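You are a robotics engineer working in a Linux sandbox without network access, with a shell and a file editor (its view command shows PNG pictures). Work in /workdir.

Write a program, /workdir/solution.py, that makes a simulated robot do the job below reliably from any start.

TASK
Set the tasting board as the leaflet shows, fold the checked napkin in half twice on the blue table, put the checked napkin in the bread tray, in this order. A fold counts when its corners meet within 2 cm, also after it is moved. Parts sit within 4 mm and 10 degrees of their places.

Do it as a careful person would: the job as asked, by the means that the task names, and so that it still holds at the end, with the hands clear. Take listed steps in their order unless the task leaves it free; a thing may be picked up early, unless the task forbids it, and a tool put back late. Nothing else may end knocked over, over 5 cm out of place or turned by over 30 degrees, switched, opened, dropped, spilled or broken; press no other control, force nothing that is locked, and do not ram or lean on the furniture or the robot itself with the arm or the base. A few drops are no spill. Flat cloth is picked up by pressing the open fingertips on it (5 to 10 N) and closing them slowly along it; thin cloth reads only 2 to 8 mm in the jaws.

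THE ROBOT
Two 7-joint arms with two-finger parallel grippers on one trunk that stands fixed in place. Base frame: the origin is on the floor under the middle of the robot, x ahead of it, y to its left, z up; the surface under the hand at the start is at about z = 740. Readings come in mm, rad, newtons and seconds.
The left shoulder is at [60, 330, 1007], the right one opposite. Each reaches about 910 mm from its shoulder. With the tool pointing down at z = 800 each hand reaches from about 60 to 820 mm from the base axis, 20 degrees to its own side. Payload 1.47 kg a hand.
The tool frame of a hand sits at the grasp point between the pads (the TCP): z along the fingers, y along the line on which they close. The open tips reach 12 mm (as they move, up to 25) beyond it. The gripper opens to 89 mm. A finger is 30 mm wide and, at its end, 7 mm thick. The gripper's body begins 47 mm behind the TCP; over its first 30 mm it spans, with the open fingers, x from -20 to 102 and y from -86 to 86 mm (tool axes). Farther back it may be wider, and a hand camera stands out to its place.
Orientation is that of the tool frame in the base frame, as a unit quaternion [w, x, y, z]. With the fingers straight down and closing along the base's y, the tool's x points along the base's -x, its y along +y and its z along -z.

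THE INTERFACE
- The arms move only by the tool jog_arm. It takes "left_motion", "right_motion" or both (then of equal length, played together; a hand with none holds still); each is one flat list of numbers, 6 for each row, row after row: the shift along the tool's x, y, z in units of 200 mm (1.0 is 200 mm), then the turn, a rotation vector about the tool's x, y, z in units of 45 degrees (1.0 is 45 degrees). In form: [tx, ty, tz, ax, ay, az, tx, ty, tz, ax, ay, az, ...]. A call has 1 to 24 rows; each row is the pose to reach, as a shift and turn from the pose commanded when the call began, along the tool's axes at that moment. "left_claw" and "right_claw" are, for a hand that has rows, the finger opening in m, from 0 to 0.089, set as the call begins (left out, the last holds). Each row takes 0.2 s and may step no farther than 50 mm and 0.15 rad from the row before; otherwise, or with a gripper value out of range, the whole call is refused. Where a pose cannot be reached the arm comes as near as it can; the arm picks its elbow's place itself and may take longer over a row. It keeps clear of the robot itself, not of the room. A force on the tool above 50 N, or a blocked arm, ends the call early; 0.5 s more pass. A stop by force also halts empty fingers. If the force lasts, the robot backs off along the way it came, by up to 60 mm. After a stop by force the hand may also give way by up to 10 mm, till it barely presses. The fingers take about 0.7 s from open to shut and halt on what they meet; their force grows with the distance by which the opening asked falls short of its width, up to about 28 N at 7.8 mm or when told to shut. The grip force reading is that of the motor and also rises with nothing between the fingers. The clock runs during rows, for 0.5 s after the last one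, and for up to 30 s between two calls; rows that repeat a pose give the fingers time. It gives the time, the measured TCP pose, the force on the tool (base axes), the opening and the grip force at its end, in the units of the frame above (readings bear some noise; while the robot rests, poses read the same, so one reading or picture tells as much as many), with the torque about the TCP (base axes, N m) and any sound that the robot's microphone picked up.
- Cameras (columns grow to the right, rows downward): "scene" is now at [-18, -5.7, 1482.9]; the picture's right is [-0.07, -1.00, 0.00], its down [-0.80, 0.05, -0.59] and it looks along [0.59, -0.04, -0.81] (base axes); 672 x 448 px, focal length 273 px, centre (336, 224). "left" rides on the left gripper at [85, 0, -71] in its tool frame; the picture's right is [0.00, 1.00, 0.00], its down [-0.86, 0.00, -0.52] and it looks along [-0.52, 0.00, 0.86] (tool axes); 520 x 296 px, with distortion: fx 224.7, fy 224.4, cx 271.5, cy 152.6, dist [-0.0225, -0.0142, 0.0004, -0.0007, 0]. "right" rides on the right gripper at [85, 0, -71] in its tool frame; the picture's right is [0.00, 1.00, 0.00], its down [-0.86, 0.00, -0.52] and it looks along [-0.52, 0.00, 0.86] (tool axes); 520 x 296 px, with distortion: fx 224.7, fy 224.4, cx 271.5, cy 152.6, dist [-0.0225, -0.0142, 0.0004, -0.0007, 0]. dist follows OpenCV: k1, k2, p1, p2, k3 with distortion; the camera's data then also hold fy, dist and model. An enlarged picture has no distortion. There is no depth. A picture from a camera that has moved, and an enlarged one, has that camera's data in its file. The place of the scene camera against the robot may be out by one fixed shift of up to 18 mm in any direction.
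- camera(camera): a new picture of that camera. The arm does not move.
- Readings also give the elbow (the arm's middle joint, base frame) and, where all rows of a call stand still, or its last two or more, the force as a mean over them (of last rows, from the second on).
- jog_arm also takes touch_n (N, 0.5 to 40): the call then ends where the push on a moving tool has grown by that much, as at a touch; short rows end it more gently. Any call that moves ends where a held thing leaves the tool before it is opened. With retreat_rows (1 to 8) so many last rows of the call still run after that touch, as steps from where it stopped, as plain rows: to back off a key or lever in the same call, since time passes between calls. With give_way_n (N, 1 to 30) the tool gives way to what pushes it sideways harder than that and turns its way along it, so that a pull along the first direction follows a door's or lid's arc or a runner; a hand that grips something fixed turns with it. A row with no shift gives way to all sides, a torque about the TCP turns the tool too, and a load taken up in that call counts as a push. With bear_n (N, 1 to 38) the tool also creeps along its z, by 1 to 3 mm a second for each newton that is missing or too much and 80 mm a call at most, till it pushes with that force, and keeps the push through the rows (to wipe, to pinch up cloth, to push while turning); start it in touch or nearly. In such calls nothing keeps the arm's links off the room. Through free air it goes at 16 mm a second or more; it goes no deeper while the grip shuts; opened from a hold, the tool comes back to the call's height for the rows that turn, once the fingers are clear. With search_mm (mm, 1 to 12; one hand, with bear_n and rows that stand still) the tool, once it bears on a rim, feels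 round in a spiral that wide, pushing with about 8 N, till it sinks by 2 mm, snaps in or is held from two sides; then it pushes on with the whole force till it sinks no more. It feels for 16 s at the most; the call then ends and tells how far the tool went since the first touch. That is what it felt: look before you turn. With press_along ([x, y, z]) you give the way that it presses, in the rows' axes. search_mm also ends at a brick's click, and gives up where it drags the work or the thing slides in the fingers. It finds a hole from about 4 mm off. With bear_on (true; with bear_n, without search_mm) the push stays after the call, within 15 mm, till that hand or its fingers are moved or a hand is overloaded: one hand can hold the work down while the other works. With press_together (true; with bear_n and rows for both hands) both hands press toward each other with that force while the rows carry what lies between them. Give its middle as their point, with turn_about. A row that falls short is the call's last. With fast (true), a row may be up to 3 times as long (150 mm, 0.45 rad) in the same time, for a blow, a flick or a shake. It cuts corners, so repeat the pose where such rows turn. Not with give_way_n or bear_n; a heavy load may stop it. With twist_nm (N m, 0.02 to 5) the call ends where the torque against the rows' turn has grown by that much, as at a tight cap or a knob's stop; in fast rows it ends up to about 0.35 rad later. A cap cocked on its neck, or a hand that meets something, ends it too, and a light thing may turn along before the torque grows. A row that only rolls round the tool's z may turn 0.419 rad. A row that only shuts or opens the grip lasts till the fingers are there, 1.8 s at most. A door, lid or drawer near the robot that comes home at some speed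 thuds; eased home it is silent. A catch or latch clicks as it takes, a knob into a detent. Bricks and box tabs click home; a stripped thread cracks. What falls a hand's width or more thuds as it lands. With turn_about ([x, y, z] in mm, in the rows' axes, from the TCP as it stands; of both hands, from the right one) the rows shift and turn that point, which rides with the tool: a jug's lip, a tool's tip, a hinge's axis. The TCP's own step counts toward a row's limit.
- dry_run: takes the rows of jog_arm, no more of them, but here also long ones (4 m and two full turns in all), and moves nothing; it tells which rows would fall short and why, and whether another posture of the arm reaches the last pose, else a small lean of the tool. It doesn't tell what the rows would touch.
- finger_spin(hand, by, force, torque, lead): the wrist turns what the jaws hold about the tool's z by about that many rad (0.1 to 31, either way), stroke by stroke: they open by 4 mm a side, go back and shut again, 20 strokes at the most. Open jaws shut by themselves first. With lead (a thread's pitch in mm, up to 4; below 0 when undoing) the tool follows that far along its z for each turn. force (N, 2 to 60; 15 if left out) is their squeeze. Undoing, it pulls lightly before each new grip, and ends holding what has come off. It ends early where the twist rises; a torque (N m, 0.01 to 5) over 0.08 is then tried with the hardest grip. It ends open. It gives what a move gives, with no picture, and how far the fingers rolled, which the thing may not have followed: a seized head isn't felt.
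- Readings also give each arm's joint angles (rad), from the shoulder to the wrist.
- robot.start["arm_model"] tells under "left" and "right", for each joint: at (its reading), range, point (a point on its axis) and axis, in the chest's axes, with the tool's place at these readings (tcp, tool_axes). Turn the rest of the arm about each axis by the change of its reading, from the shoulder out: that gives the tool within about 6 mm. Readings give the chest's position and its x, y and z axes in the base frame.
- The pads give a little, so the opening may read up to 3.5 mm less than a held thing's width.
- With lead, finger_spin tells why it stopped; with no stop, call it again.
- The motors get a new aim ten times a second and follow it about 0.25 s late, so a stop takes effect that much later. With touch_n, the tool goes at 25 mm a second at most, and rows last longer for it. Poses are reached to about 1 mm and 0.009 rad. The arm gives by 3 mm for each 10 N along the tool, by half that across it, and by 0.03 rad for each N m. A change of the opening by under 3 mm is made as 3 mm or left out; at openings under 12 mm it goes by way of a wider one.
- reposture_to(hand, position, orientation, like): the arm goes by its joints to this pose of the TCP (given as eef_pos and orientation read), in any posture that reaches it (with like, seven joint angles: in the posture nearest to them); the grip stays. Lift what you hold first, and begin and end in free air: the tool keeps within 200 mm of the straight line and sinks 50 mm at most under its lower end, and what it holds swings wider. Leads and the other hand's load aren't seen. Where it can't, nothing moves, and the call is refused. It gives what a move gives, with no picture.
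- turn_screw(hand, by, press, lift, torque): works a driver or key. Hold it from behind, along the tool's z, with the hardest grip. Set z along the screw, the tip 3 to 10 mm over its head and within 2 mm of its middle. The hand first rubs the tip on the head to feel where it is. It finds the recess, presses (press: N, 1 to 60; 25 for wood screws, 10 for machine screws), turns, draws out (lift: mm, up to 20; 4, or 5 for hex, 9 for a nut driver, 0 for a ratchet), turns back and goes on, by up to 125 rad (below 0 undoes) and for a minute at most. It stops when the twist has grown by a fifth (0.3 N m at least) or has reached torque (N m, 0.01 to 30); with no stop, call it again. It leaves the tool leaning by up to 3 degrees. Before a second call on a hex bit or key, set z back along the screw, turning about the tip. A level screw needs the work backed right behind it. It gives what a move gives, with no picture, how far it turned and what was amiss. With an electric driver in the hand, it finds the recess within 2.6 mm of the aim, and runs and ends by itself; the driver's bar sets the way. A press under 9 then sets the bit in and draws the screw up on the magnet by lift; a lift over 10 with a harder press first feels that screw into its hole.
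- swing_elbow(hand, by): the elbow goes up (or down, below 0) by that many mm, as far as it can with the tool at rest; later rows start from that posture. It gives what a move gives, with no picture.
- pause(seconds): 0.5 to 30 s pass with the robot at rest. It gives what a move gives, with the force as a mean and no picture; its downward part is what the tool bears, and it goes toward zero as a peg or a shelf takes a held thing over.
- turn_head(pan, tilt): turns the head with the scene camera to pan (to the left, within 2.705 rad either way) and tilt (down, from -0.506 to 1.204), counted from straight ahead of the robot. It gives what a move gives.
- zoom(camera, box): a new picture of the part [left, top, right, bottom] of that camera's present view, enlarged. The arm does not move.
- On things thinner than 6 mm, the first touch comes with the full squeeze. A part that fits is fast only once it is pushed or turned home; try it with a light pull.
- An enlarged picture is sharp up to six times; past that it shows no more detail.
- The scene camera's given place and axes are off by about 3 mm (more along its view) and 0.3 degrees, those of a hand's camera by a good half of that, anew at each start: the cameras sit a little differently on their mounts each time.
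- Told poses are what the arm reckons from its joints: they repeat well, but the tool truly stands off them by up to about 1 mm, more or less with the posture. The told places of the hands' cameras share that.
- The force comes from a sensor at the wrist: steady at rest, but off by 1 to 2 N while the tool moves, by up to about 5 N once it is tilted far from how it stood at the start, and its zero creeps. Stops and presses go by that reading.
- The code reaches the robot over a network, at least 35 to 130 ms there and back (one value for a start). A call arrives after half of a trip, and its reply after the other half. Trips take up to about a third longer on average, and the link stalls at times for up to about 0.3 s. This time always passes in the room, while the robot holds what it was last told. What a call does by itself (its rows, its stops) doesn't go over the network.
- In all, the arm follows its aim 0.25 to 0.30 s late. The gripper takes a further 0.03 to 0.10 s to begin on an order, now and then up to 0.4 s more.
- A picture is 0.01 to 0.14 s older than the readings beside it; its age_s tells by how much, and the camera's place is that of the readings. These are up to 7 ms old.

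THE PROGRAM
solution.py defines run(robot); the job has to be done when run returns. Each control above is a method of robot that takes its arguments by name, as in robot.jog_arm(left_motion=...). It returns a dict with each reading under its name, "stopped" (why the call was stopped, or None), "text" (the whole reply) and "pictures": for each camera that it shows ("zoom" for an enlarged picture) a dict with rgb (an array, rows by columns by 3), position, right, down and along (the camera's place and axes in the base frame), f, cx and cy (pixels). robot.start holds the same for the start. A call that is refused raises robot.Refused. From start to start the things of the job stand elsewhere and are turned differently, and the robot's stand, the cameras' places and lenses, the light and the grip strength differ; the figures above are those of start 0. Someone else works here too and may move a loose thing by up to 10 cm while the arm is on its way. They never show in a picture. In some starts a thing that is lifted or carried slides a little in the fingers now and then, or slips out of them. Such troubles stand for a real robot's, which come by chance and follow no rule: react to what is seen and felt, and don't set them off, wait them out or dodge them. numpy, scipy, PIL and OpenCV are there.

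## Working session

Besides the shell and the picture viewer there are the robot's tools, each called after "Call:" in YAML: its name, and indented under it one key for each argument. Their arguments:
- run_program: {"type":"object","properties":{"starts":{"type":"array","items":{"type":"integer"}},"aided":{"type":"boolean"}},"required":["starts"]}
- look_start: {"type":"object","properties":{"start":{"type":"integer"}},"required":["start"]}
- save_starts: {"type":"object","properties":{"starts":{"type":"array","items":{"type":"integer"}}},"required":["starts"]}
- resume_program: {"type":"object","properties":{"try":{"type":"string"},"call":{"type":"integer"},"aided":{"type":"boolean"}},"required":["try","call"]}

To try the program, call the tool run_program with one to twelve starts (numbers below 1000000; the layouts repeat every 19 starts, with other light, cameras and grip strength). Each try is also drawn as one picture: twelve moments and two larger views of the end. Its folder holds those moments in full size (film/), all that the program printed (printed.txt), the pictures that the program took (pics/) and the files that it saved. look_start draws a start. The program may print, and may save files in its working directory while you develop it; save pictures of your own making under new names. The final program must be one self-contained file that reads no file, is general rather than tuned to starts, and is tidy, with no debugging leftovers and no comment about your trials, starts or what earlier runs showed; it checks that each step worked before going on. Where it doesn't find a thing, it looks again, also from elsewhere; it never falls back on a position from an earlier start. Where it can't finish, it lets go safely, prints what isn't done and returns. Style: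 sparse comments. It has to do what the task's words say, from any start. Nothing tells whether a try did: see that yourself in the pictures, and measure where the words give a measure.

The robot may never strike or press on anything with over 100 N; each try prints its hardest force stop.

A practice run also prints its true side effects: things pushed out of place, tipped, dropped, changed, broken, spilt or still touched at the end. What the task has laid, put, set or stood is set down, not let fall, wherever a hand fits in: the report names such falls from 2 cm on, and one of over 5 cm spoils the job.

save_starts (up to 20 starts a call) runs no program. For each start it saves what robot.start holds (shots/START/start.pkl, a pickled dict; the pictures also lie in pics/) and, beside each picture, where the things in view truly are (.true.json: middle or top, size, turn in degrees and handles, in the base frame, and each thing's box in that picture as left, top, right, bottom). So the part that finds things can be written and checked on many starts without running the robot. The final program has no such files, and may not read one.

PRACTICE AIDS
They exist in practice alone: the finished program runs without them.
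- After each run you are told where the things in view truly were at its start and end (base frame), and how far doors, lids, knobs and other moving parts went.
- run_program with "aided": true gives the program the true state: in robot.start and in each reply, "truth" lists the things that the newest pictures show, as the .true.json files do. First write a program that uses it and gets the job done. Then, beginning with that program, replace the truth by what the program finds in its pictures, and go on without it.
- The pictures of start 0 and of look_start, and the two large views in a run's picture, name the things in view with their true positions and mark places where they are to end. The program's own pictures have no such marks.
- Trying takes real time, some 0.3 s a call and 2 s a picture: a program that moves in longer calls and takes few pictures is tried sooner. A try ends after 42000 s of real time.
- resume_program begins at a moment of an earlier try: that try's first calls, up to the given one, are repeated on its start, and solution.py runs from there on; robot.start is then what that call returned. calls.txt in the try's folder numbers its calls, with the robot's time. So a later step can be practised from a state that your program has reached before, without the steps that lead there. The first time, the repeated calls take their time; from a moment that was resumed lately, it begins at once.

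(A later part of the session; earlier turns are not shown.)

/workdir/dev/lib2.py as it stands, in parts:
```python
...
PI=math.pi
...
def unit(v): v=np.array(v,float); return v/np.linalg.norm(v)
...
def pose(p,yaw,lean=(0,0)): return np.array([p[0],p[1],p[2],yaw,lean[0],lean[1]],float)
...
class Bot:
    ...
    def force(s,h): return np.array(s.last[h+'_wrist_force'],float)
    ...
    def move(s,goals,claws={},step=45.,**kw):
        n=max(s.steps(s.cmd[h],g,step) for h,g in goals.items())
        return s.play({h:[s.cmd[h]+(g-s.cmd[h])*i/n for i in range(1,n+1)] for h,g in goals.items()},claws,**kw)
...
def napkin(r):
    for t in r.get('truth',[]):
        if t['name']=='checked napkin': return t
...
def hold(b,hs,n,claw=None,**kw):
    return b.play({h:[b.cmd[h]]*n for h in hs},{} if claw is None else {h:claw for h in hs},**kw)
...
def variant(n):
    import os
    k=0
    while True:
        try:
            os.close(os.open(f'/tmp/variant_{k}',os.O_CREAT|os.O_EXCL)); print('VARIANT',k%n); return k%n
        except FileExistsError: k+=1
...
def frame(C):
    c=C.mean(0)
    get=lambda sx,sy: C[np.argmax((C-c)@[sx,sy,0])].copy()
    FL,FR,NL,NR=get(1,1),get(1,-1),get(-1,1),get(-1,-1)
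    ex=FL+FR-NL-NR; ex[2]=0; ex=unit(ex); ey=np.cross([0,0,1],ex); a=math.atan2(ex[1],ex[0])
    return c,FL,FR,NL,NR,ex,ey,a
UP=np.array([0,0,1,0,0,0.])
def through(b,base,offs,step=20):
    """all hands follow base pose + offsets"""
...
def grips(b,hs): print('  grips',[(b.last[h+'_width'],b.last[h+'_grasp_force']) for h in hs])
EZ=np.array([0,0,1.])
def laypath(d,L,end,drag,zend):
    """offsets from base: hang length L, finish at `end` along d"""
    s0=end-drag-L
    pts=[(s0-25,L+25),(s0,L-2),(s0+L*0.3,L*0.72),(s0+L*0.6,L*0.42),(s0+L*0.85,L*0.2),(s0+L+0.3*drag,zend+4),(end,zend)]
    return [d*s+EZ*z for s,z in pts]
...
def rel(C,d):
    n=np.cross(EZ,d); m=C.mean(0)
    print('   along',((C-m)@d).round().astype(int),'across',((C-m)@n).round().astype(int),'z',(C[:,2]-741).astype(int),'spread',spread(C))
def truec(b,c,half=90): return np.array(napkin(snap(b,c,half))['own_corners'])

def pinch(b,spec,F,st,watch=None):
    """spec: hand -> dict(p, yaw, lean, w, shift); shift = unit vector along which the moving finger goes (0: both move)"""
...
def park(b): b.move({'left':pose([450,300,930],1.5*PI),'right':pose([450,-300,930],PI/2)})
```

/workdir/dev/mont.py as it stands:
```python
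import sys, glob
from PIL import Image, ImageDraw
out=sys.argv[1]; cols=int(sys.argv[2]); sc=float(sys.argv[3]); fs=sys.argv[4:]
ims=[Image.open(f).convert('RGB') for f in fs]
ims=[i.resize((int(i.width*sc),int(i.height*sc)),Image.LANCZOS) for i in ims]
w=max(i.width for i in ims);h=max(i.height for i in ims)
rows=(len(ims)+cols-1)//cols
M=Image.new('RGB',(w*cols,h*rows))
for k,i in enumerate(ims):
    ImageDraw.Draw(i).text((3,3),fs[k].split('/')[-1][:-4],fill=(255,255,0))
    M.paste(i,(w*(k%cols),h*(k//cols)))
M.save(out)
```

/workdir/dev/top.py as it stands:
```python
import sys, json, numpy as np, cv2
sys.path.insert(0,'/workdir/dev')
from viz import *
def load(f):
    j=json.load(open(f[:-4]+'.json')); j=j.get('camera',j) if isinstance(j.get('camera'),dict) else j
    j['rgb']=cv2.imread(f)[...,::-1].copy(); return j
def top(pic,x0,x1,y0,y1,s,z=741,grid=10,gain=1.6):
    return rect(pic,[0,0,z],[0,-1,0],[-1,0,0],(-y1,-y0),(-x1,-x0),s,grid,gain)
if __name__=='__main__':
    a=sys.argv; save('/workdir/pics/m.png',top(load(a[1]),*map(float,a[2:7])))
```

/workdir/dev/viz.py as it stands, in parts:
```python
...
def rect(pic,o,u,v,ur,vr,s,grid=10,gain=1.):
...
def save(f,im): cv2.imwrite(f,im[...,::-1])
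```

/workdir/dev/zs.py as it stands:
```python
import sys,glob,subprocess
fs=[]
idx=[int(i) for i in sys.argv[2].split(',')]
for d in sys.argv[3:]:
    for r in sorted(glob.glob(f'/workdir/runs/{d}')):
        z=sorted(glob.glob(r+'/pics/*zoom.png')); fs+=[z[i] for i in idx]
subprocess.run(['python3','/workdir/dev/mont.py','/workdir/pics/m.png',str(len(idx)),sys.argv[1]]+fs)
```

Call:
resume_program:
  try: "039_start0"
  call: 24
  aided: true

```text
start 0: the program ran to its end; ended at 39 s after 3 calls; force stops 0; side effects: none; picture: runs/040_start0/film.png
truly, at the start (base frame, mm): beer tasting board middle [652.0, -414.0, 751.0], turned -76.0 degrees; tasting glass middle [509.0, -237.0, 784.0], turned 14.0 degrees; wheat beer card middle [370.0, -408.0, 770.0], turned -90.0 degrees; tasting glass middle [485.0, -345.0, 784.0], turned -122.0 degrees; pale beer card middle [370.0, -275.0, 770.0], turned -90.0 degrees; tasting glass middle [328.0, -417.0, 784.0], turned -3.0 degrees; amber beer card middle [370.0, -474.0, 770.0], turned -90.0 degrees; tasting glass middle [508.0, -478.0, 784.0], turned 24.0 degrees; hoppy beer card middle [370.0, -342.0, 770.0], turned -90.0 degrees; checked napkin middle [516.0, 5.0, 740.0], its own corners [[325.0, 186.0, 741.0], [338.0, -176.0, 741.0], [698.0, -170.0, 741.0], [685.0, 193.0, 741.0]], 100% lying open; blue table top [645.0, -30.0, 740.0], turned -90.0 degrees; bread tray top [602.0, 366.0, 745.0], turned -98.0 degrees; leaflet middle [867.0, -378.0, 873.0], turned -86.0 degrees
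truly, at the end (base frame, mm): beer tasting board middle [652.0, -414.0, 751.0], turned -76.0 degrees; tasting glass middle [509.0, -237.0, 784.0], turned 14.0 degrees; wheat beer card middle [370.0, -408.0, 770.0], turned -90.0 degrees; tasting glass middle [485.0, -345.0, 784.0], turned -122.0 degrees; pale beer card middle [370.0, -275.0, 770.0], turned -90.0 degrees; tasting glass middle [328.0, -417.0, 784.0], turned -3.0 degrees; amber beer card middle [370.0, -474.0, 770.0], turned -90.0 degrees; tasting glass middle [508.0, -478.0, 784.0], turned 24.0 degrees; hoppy beer card middle [370.0, -342.0, 770.0], turned -90.0 degrees; checked napkin middle [505.0, 33.0, 742.0], its own corners [[315.0, 114.0, 742.0], [323.0, 117.0, 741.0], [682.0, 127.0, 741.0], [676.0, 117.0, 742.0]], 53% lying open; blue table top [645.0, -30.0, 740.0], turned -90.0 degrees; bread tray top [602.0, 366.0, 745.0], turned -98.0 degrees; bread tray middle [602.0, 366.0, 755.0], turned -98.0 degrees
[ 558.8  -19.1 1149.5]
```

```bash
cd /workdir; python3 - <<'E'
import sys,glob; sys.path.insert(0,'dev')
from top import *
p=load(sorted(glob.glob('runs/040_start0/pics/*zoom.png'))[-1])
a=rect(p,[553,-20,1150],[0,-1,0],[0,0,-1],(-40,40),(-30,40),6,5,2.5)
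q=load(sorted(glob.glob('runs/039_start0/pics/*zoom.png'))[-1])
b=top(q,300,710,-70,140,420/410)
save('pics/m.png',np.hstack([a,b[:420]]))
E
```

```text
(no output)
```

View /workdir/pics/m.png

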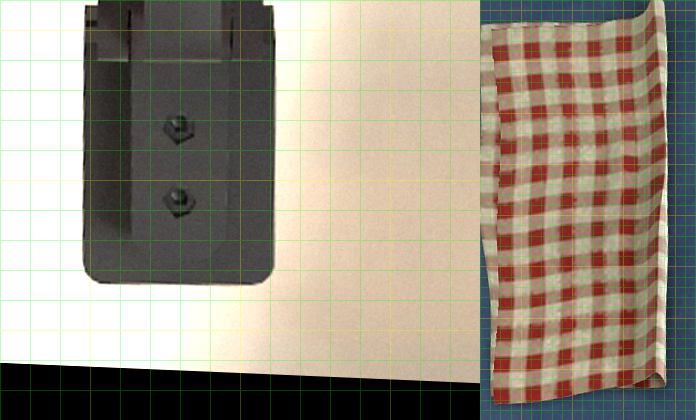

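```bash
cd /workdir; cat > dev/e2.py <<'E'
def run(robot):
    try: main(robot)
    except robot.Refused as e: print('REFUSED',e)
def strip(C):
    o=np.argsort(C[:,0]); n=C[o[:2]].mean(0); f=C[o[2:]].mean(0); n[2]=f[2]=741; ex=unit(f-n); ey=np.cross(EZ,ex)
    return (n+f)/2,ex,ey,math.atan2(ex[1],ex[0])
def main(robot):
    b=Bot(robot); v=variant(8); ez=EZ
    c=np.array([500,40,741.])
    C=np.array([[315.0, 114.0, 742.0], [323.0, 117.0, 741.0], [682.0, 127.0, 741.0], [676.0, 117.0, 742.0]]); m,ex,ey,a=strip(C)
    E=(C[1]+C[2])/2+ey*8.6
    R=dict(p=E-ey*160-ex*6.5,yaw=PI/2+a,lean=(0,0),w=40,shift=(0,0)); F=8; st=12
    if v==0: Lf=dict(p=E-ey*0,yaw=1.5*PI+a,lean=(0,0),w=38,shift=(0,0))
    if v==1: Lf=dict(p=E-ey*15-ex*2,yaw=1.5*PI+a,lean=-ey[:2]*0.08,w=40,shift=(0,0))
    if v==2: Lf=dict(p=E-ey*0,yaw=1.5*PI+a,lean=(0,0),w=66,shift=(0,0)); R['w']=66
    base=pinch(b,{'left':Lf,'right':R},F,st)
    rel(truec(b,c,70),ex)
    through(b,base,[ez*190]); rel(truec(b,c+ez*120,60),ex); grips(b,base); print(b.force('left'),b.force('right'))
    d=-ex
    through(b,base,laypath(d,165 if v<2 else 152,70,50,10))
    hold(b,list(base),3,claw=24)
    through(b,base,[ez*100+d*70])
    park(b)
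    C3=truec(b,c,60); rel(C3,d)
E
cat dev/lib2.py dev/e2.py > solution.py; rm -f /tmp/variant_*
```

```text
(no output)
```

Call:
resume_program:
  try: "039_start0"
  call: 24
  aided: true

```text
start 0: the program ran to its end; ended at 66 s after 21 calls; force stops 0; side effects: none; picture: runs/041_start0/film.png
truly, at the start (base frame, mm): beer tasting board middle [652.0, -414.0, 751.0], turned -76.0 degrees; tasting glass middle [509.0, -237.0, 784.0], turned 14.0 degrees; wheat beer card middle [370.0, -408.0, 770.0], turned -90.0 degrees; tasting glass middle [485.0, -345.0, 784.0], turned -122.0 degrees; pale beer card middle [370.0, -275.0, 770.0], turned -90.0 degrees; tasting glass middle [328.0, -417.0, 784.0], turned -3.0 degrees; amber beer card middle [370.0, -474.0, 770.0], turned -90.0 degrees; tasting glass middle [508.0, -478.0, 784.0], turned 24.0 degrees; hoppy beer card middle [370.0, -342.0, 770.0], turned -90.0 degrees; checked napkin middle [516.0, 5.0, 740.0], its own corners [[325.0, 186.0, 741.0], [338.0, -176.0, 741.0], [698.0, -170.0, 741.0], [685.0, 193.0, 741.0]], 100% lying open; blue table top [645.0, -30.0, 740.0], turned -90.0 degrees; bread tray top [602.0, 366.0, 745.0], turned -98.0 degrees; leaflet middle [867.0, -378.0, 873.0], turned -86.0 degrees
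truly, at the end (base frame, mm): beer tasting board middle [652.0, -414.0, 751.0], turned -76.0 degrees; tasting glass middle [509.0, -237.0, 784.0], turned 14.0 degrees; wheat beer card middle [370.0, -408.0, 770.0], turned -90.0 degrees; tasting glass middle [485.0, -345.0, 784.0], turned -122.0 degrees; pale beer card middle [370.0, -275.0, 770.0], turned -90.0 degrees; tasting glass middle [328.0, -417.0, 784.0], turned -3.0 degrees; amber beer card middle [370.0, -474.0, 770.0], turned -90.0 degrees; tasting glass middle [508.0, -478.0, 784.0], turned 24.0 degrees; hoppy beer card middle [370.0, -342.0, 770.0], turned -90.0 degrees; checked napkin middle [504.0, 27.0, 748.0], its own corners [[588.0, 100.0, 741.0], [590.0, 116.0, 741.0], [593.0, 114.0, 741.0], [595.0, 95.0, 744.0]], 26% lying open; blue table top [645.0, -30.0, 740.0], turned -90.0 degrees; bread tray top [602.0, 366.0, 745.0], turned -98.0 degrees; bread tray middle [602.0, 366.0, 755.0], turned -98.0 degrees; leaflet middle [867.0, -378.0, 873.0], turned -86.0 degrees
VARIANT 0
pinch [(2.5, 3.3), (2.0, 27.9)] [[9, 9, 8, 8], [8, 8, 7, 6]]
   along [-162 -159  165  155] across [-6  0  9 -3] z [1 0 0 1] spread 328
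   along [-13 -18   2  30] across [-9 11  6 -8] z [21 24 29 38] spread 53
  grips [(2.5, 2.6), (2.0, 27.2)]
[ 0.1 -0.3 -0.2] [-0.3  0.7 -0.3]
   along [ 4  1 -2 -3] across [  6 -10  -8  11] z [0 0 0 3] spread 22
```

Call:
resume_program:
  try: "039_start0"
  call: 24
  aided: true

```text
start 0: the program ran to its end; ended at 66 s after 21 calls; force stops 0; side effects: none; picture: runs/042_start0/film.png
truly, at the start (base frame, mm): beer tasting board middle [652.0, -414.0, 751.0], turned -76.0 degrees; tasting glass middle [509.0, -237.0, 784.0], turned 14.0 degrees; wheat beer card middle [370.0, -408.0, 770.0], turned -90.0 degrees; tasting glass middle [485.0, -345.0, 784.0], turned -122.0 degrees; pale beer card middle [370.0, -275.0, 770.0], turned -90.0 degrees; tasting glass middle [328.0, -417.0, 784.0], turned -3.0 degrees; amber beer card middle [370.0, -474.0, 770.0], turned -90.0 degrees; tasting glass middle [508.0, -478.0, 784.0], turned 24.0 degrees; hoppy beer card middle [370.0, -342.0, 770.0], turned -90.0 degrees; checked napkin middle [516.0, 5.0, 740.0], its own corners [[325.0, 186.0, 741.0], [338.0, -176.0, 741.0], [698.0, -170.0, 741.0], [685.0, 193.0, 741.0]], 100% lying open; blue table top [645.0, -30.0, 740.0], turned -90.0 degrees; bread tray top [602.0, 366.0, 745.0], turned -98.0 degrees; leaflet middle [867.0, -378.0, 873.0], turned -86.0 degrees
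truly, at the end (base frame, mm): beer tasting board middle [652.0, -414.0, 751.0], turned -76.0 degrees; tasting glass middle [509.0, -237.0, 784.0], turned 14.0 degrees; wheat beer card middle [370.0, -408.0, 770.0], turned -90.0 degrees; tasting glass middle [485.0, -345.0, 784.0], turned -122.0 degrees; pale beer card middle [370.0, -275.0, 770.0], turned -90.0 degrees; tasting glass middle [328.0, -417.0, 784.0], turned -3.0 degrees; amber beer card middle [370.0, -474.0, 770.0], turned -90.0 degrees; tasting glass middle [508.0, -478.0, 784.0], turned 24.0 degrees; hoppy beer card middle [370.0, -342.0, 770.0], turned -90.0 degrees; checked napkin middle [507.0, 37.0, 749.0], its own corners [[565.0, 108.0, 741.0], [593.0, 99.0, 741.0], [595.0, 136.0, 741.0], [591.0, 122.0, 743.0]], 26% lying open; blue table top [645.0, -30.0, 740.0], turned -90.0 degrees; bread tray top [602.0, 366.0, 745.0], turned -98.0 degrees; bread tray middle [602.0, 366.0, 755.0], turned -98.0 degrees; leaflet middle [867.0, -378.0, 873.0], turned -86.0 degrees
VARIANT 1
pinch [(2.0, 28.0), (2.0, 28.2)] [[9, 8, 8, 10], [9, 8, 7, 7]]
   along [-150 -163  161  152] across [ 10   0   1 -11] z [1 0 0 1] spread 323
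   along [-20 -19  18  20] across [-3 -3  9 -2] z [30 23 29 52] spread 49
  grips [(2.0, 27.8), (2.0, 27.9)]
[ 0.1 -3.3 -0.1] [-0.4  3.1 -0.6]
   along [21 -7 -9 -5] across [  8  17 -20  -6] z [0 0 0 2] spread 41
```

Call:
resume_program:
  try: "039_start0"
  call: 24
  aided: true

```text
start 0: the program ran to its end; ended at 67 s after 23 calls; force stops 0; side effects: none; picture: runs/043_start0/film.png
truly, at the start (base frame, mm): beer tasting board middle [652.0, -414.0, 751.0], turned -76.0 degrees; tasting glass middle [509.0, -237.0, 784.0], turned 14.0 degrees; wheat beer card middle [370.0, -408.0, 770.0], turned -90.0 degrees; tasting glass middle [485.0, -345.0, 784.0], turned -122.0 degrees; pale beer card middle [370.0, -275.0, 770.0], turned -90.0 degrees; tasting glass middle [328.0, -417.0, 784.0], turned -3.0 degrees; amber beer card middle [370.0, -474.0, 770.0], turned -90.0 degrees; tasting glass middle [508.0, -478.0, 784.0], turned 24.0 degrees; hoppy beer card middle [370.0, -342.0, 770.0], turned -90.0 degrees; checked napkin middle [516.0, 5.0, 740.0], its own corners [[325.0, 186.0, 741.0], [338.0, -176.0, 741.0], [698.0, -170.0, 741.0], [685.0, 193.0, 741.0]], 100% lying open; blue table top [645.0, -30.0, 740.0], turned -90.0 degrees; bread tray top [602.0, 366.0, 745.0], turned -98.0 degrees; leaflet middle [867.0, -378.0, 873.0], turned -86.0 degrees
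truly, at the end (base frame, mm): beer tasting board middle [652.0, -414.0, 751.0], turned -76.0 degrees; tasting glass middle [509.0, -237.0, 784.0], turned 14.0 degrees; wheat beer card middle [370.0, -408.0, 770.0], turned -90.0 degrees; tasting glass middle [485.0, -345.0, 784.0], turned -122.0 degrees; pale beer card middle [370.0, -275.0, 770.0], turned -90.0 degrees; tasting glass middle [328.0, -417.0, 784.0], turned -3.0 degrees; amber beer card middle [370.0, -474.0, 770.0], turned -90.0 degrees; tasting glass middle [508.0, -478.0, 784.0], turned 24.0 degrees; hoppy beer card middle [370.0, -342.0, 770.0], turned -90.0 degrees; checked napkin middle [488.0, 24.0, 746.0], its own corners [[586.0, 92.0, 741.0], [579.0, 107.0, 741.0], [578.0, 110.0, 741.0], [581.0, 92.0, 744.0]], 26% lying open; blue table top [645.0, -30.0, 740.0], turned -90.0 degrees; bread tray top [602.0, 366.0, 745.0], turned -98.0 degrees; bread tray middle [602.0, 366.0, 755.0], turned -98.0 degrees; leaflet middle [867.0, -378.0, 873.0], turned -86.0 degrees
VARIANT 2
pinch [(2.5, 5.3), (8.0, 9.6)] [[11, 11, 11, 10, 11, 7], [11, 11, 11, 10, 10, 8]]
   along [-151 -143  149  144] across [-6  0  9 -3] z [1 0 0 1] spread 301
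   along [-6 -7  0 13] across [-8  8  9 -8] z [30 40 43 48] spread 27
  grips [(2.5, 5.6), (6.8, 6.4)]
[ 0.  -1.  -0.3] [-0.4  0.7 -0.6]
   along [-5  2  3  0] across [  8  -7 -10   8] z [0 0 0 3] spread 20
```

```bash
cd /workdir
sed -i 's/^TIPW=8./TIPW=13./' dev/lib2.py
cat > dev/e5.py <<'E'
def run(robot):
    try: main(robot)
    except robot.Refused as e: print('REFUSED',e)
def pairs(b,c,half=100):
    C=truec(b,c,half); print('   top-lower',(C[0]-C[3]),(C[1]-C[2]),'lower',C[3],C[2]); return C
def fold1(b,C):
    ez=EZ; c,FL,FR,NL,NR,ex,ey,a=frame(C)
    b.move({'left':pose([480,220,950],1.5*PI),'right':pose([480,-220,950],PI/2)})
    L,R=(FL+NL)/2-ey*26,(FR+NR)/2+ey*12
    base=pinch(b,{'left':dict(p=L,yaw=1.5*PI+a,lean=(0,0),w=40,shift=(0,0)),'right':dict(p=R,yaw=PI/2+a,lean=(0,0),w=40,shift=(0,0))},7,40)
    through(b,base,[ez*195]+laypath(-ex,170,150,60,10))
    hs=list(base); hold(b,hs,3,claw=24)
    b.move({h:b.cmd[h]+UP*100 for h in hs})
    b.move({'left':pose([480,220,950],PI),'right':pose([380,-220,950],2*PI)})
def fold2(b,C,w=38,ov=8,ry=8,rx=160,wr=40,sep=0):
    ez=EZ; ey=unit((C[0]+C[3]-C[1]-C[2])*[1,1,0]); ex=np.cross(ey,ez); a=math.atan2(ex[1],ex[0])
    m=C.mean(0); E=(C[3]+C[2])/2+ex*7.4
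    Lf=dict(p=E+ex*(15.5-ov),yaw=PI+a,lean=(0,0),w=w,shift=(0,0))
    R=dict(p=m+ex*((E-m)@ex-rx)+ey*ry,yaw=2*PI+a,lean=(0,0),w=wr,shift=(0,0))
    base=pinch(b,{'left':Lf,'right':R},8,12); hs=list(base)
    rel(truec(b,m,70),ey)
    base['right']=base['right']-np.r_[ex*sep,0,0,0]
    through(b,base,[ez*190]); rel(truec(b,m+ez*120,60),ey); grips(b,base); print(b.force('left'),b.force('right'))
    through(b,base,laypath(ey,165,150,50,10))
    hold(b,hs,3,claw=24)
    b.move({h:b.cmd[h]+UP*100 for h in hs})
    b.move({'left':pose([450,400,950],PI),'right':pose([380,-220,950],2*PI)})
    C3=truec(b,m+ey*60-ex*90,55); rel(C3,ey); return C3
def main(robot):
    b=Bot(robot); v=variant(4)
    C=np.array(napkin(robot.start)['own_corners']); c=C.mean(0)
    fold1(b,C)
    C=pairs(b,c-[60,0,0])
    fold2(b,C)
E
cat dev/lib2.py dev/e5.py > solution.py; rm -f /tmp/variant_*
```

```text
(no output)
```

Call:
run_program:
  starts: [0]
  aided: true

```text
start 0: the program ran to its end; ended at 68 s after 38 calls; force stops 0; side effects: none; picture: runs/044_start0/film.png
truly, at the start (base frame, mm): beer tasting board middle [652.0, -414.0, 751.0], turned -76.0 degrees; tasting glass middle [509.0, -237.0, 784.0], turned 14.0 degrees; wheat beer card middle [370.0, -408.0, 770.0], turned -90.0 degrees; tasting glass middle [485.0, -345.0, 784.0], turned -122.0 degrees; pale beer card middle [370.0, -275.0, 770.0], turned -90.0 degrees; tasting glass middle [328.0, -417.0, 784.0], turned -3.0 degrees; amber beer card middle [370.0, -474.0, 770.0], turned -90.0 degrees; tasting glass middle [508.0, -478.0, 784.0], turned 24.0 degrees; hoppy beer card middle [370.0, -342.0, 770.0], turned -90.0 degrees; checked napkin middle [516.0, 5.0, 740.0], its own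 corners [[325.0, 186.0, 741.0], [338.0, -176.0, 741.0], [698.0, -170.0, 741.0], [685.0, 193.0, 741.0]], 100% lying open; blue table top [645.0, -30.0, 740.0], turned -90.0 degrees; bread tray top [602.0, 366.0, 745.0], turned -98.0 degrees; leaflet middle [867.0, -378.0, 873.0], turned -86.0 degrees
truly, at the end (base frame, mm): beer tasting board middle [652.0, -414.0, 751.0], turned -76.0 degrees; tasting glass middle [509.0, -237.0, 784.0], turned 14.0 degrees; wheat beer card middle [370.0, -408.0, 770.0], turned -90.0 degrees; tasting glass middle [485.0, -345.0, 784.0], turned -122.0 degrees; pale beer card middle [370.0, -275.0, 770.0], turned -90.0 degrees; tasting glass middle [328.0, -417.0, 784.0], turned -3.0 degrees; amber beer card middle [370.0, -474.0, 770.0], turned -90.0 degrees; tasting glass middle [508.0, -478.0, 784.0], turned 24.0 degrees; hoppy beer card middle [370.0, -342.0, 770.0], turned -90.0 degrees; checked napkin middle [382.0, 71.0, 746.0], its own corners [[326.0, 60.0, 741.0], [377.0, -68.0, 741.0], [521.0, -5.0, 741.0], [501.0, 3.0, 741.0]], 39% lying open; blue table top [645.0, -30.0, 740.0], turned -90.0 degrees; bread tray top [602.0, 366.0, 745.0], turned -98.0 degrees; bread tray middle [602.0, 366.0, 755.0], turned -98.0 degrees
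VARIANT 0
pinch [(2.0, 10.9), (2.0, 28.1)] [[9, 6], [10, 5]]
   top-lower [-6.  9. -1.] [ 1.  9. -1.] lower [515. 190. 742.] [ 528. -173.  742.]
pinch [(2.5, 3.3), (4.0, 28.2)] [[8, 8, 8, 8], [9, 8, 9, 6]]
   along [ 180 -171 -169  160] across [ 18  -2 -10  -6] z [0 0 1 0] spread 352
   along [ 55 -54 -13  12] across [ 98  21 -68 -52] z [ 0  0 24 25] spread 181
  grips [(2.5, 3.6), (2.0, 27.4)]
[-0.5 -0.1  0.1] [ 0.4  0.4 -0.7]
   along [ 67 -63  -7   2] across [102  57 -90 -70] z [0 0 0 0] spread 206
```

```bash
cd /workdir; python3 dev/zs.py 0.5 0,1,2,3 '044_*'; cp pics/m.png pics/m1.png; python3 dev/zs.py 0.5 0,1,2 041_start0 043_start0; python3 - <<'E'
import cv2,numpy as np
a=cv2.imread('/workdir/pics/m1.png'); b=cv2.imread('/workdir/pics/m.png'); b=np.pad(b,((0,0),(0,a.shape[1]-b.shape[1]),(0,0)))
cv2.imwrite('/workdir/pics/m.png',np.vstack([a,b]))
E
```

```text
(no output)
```

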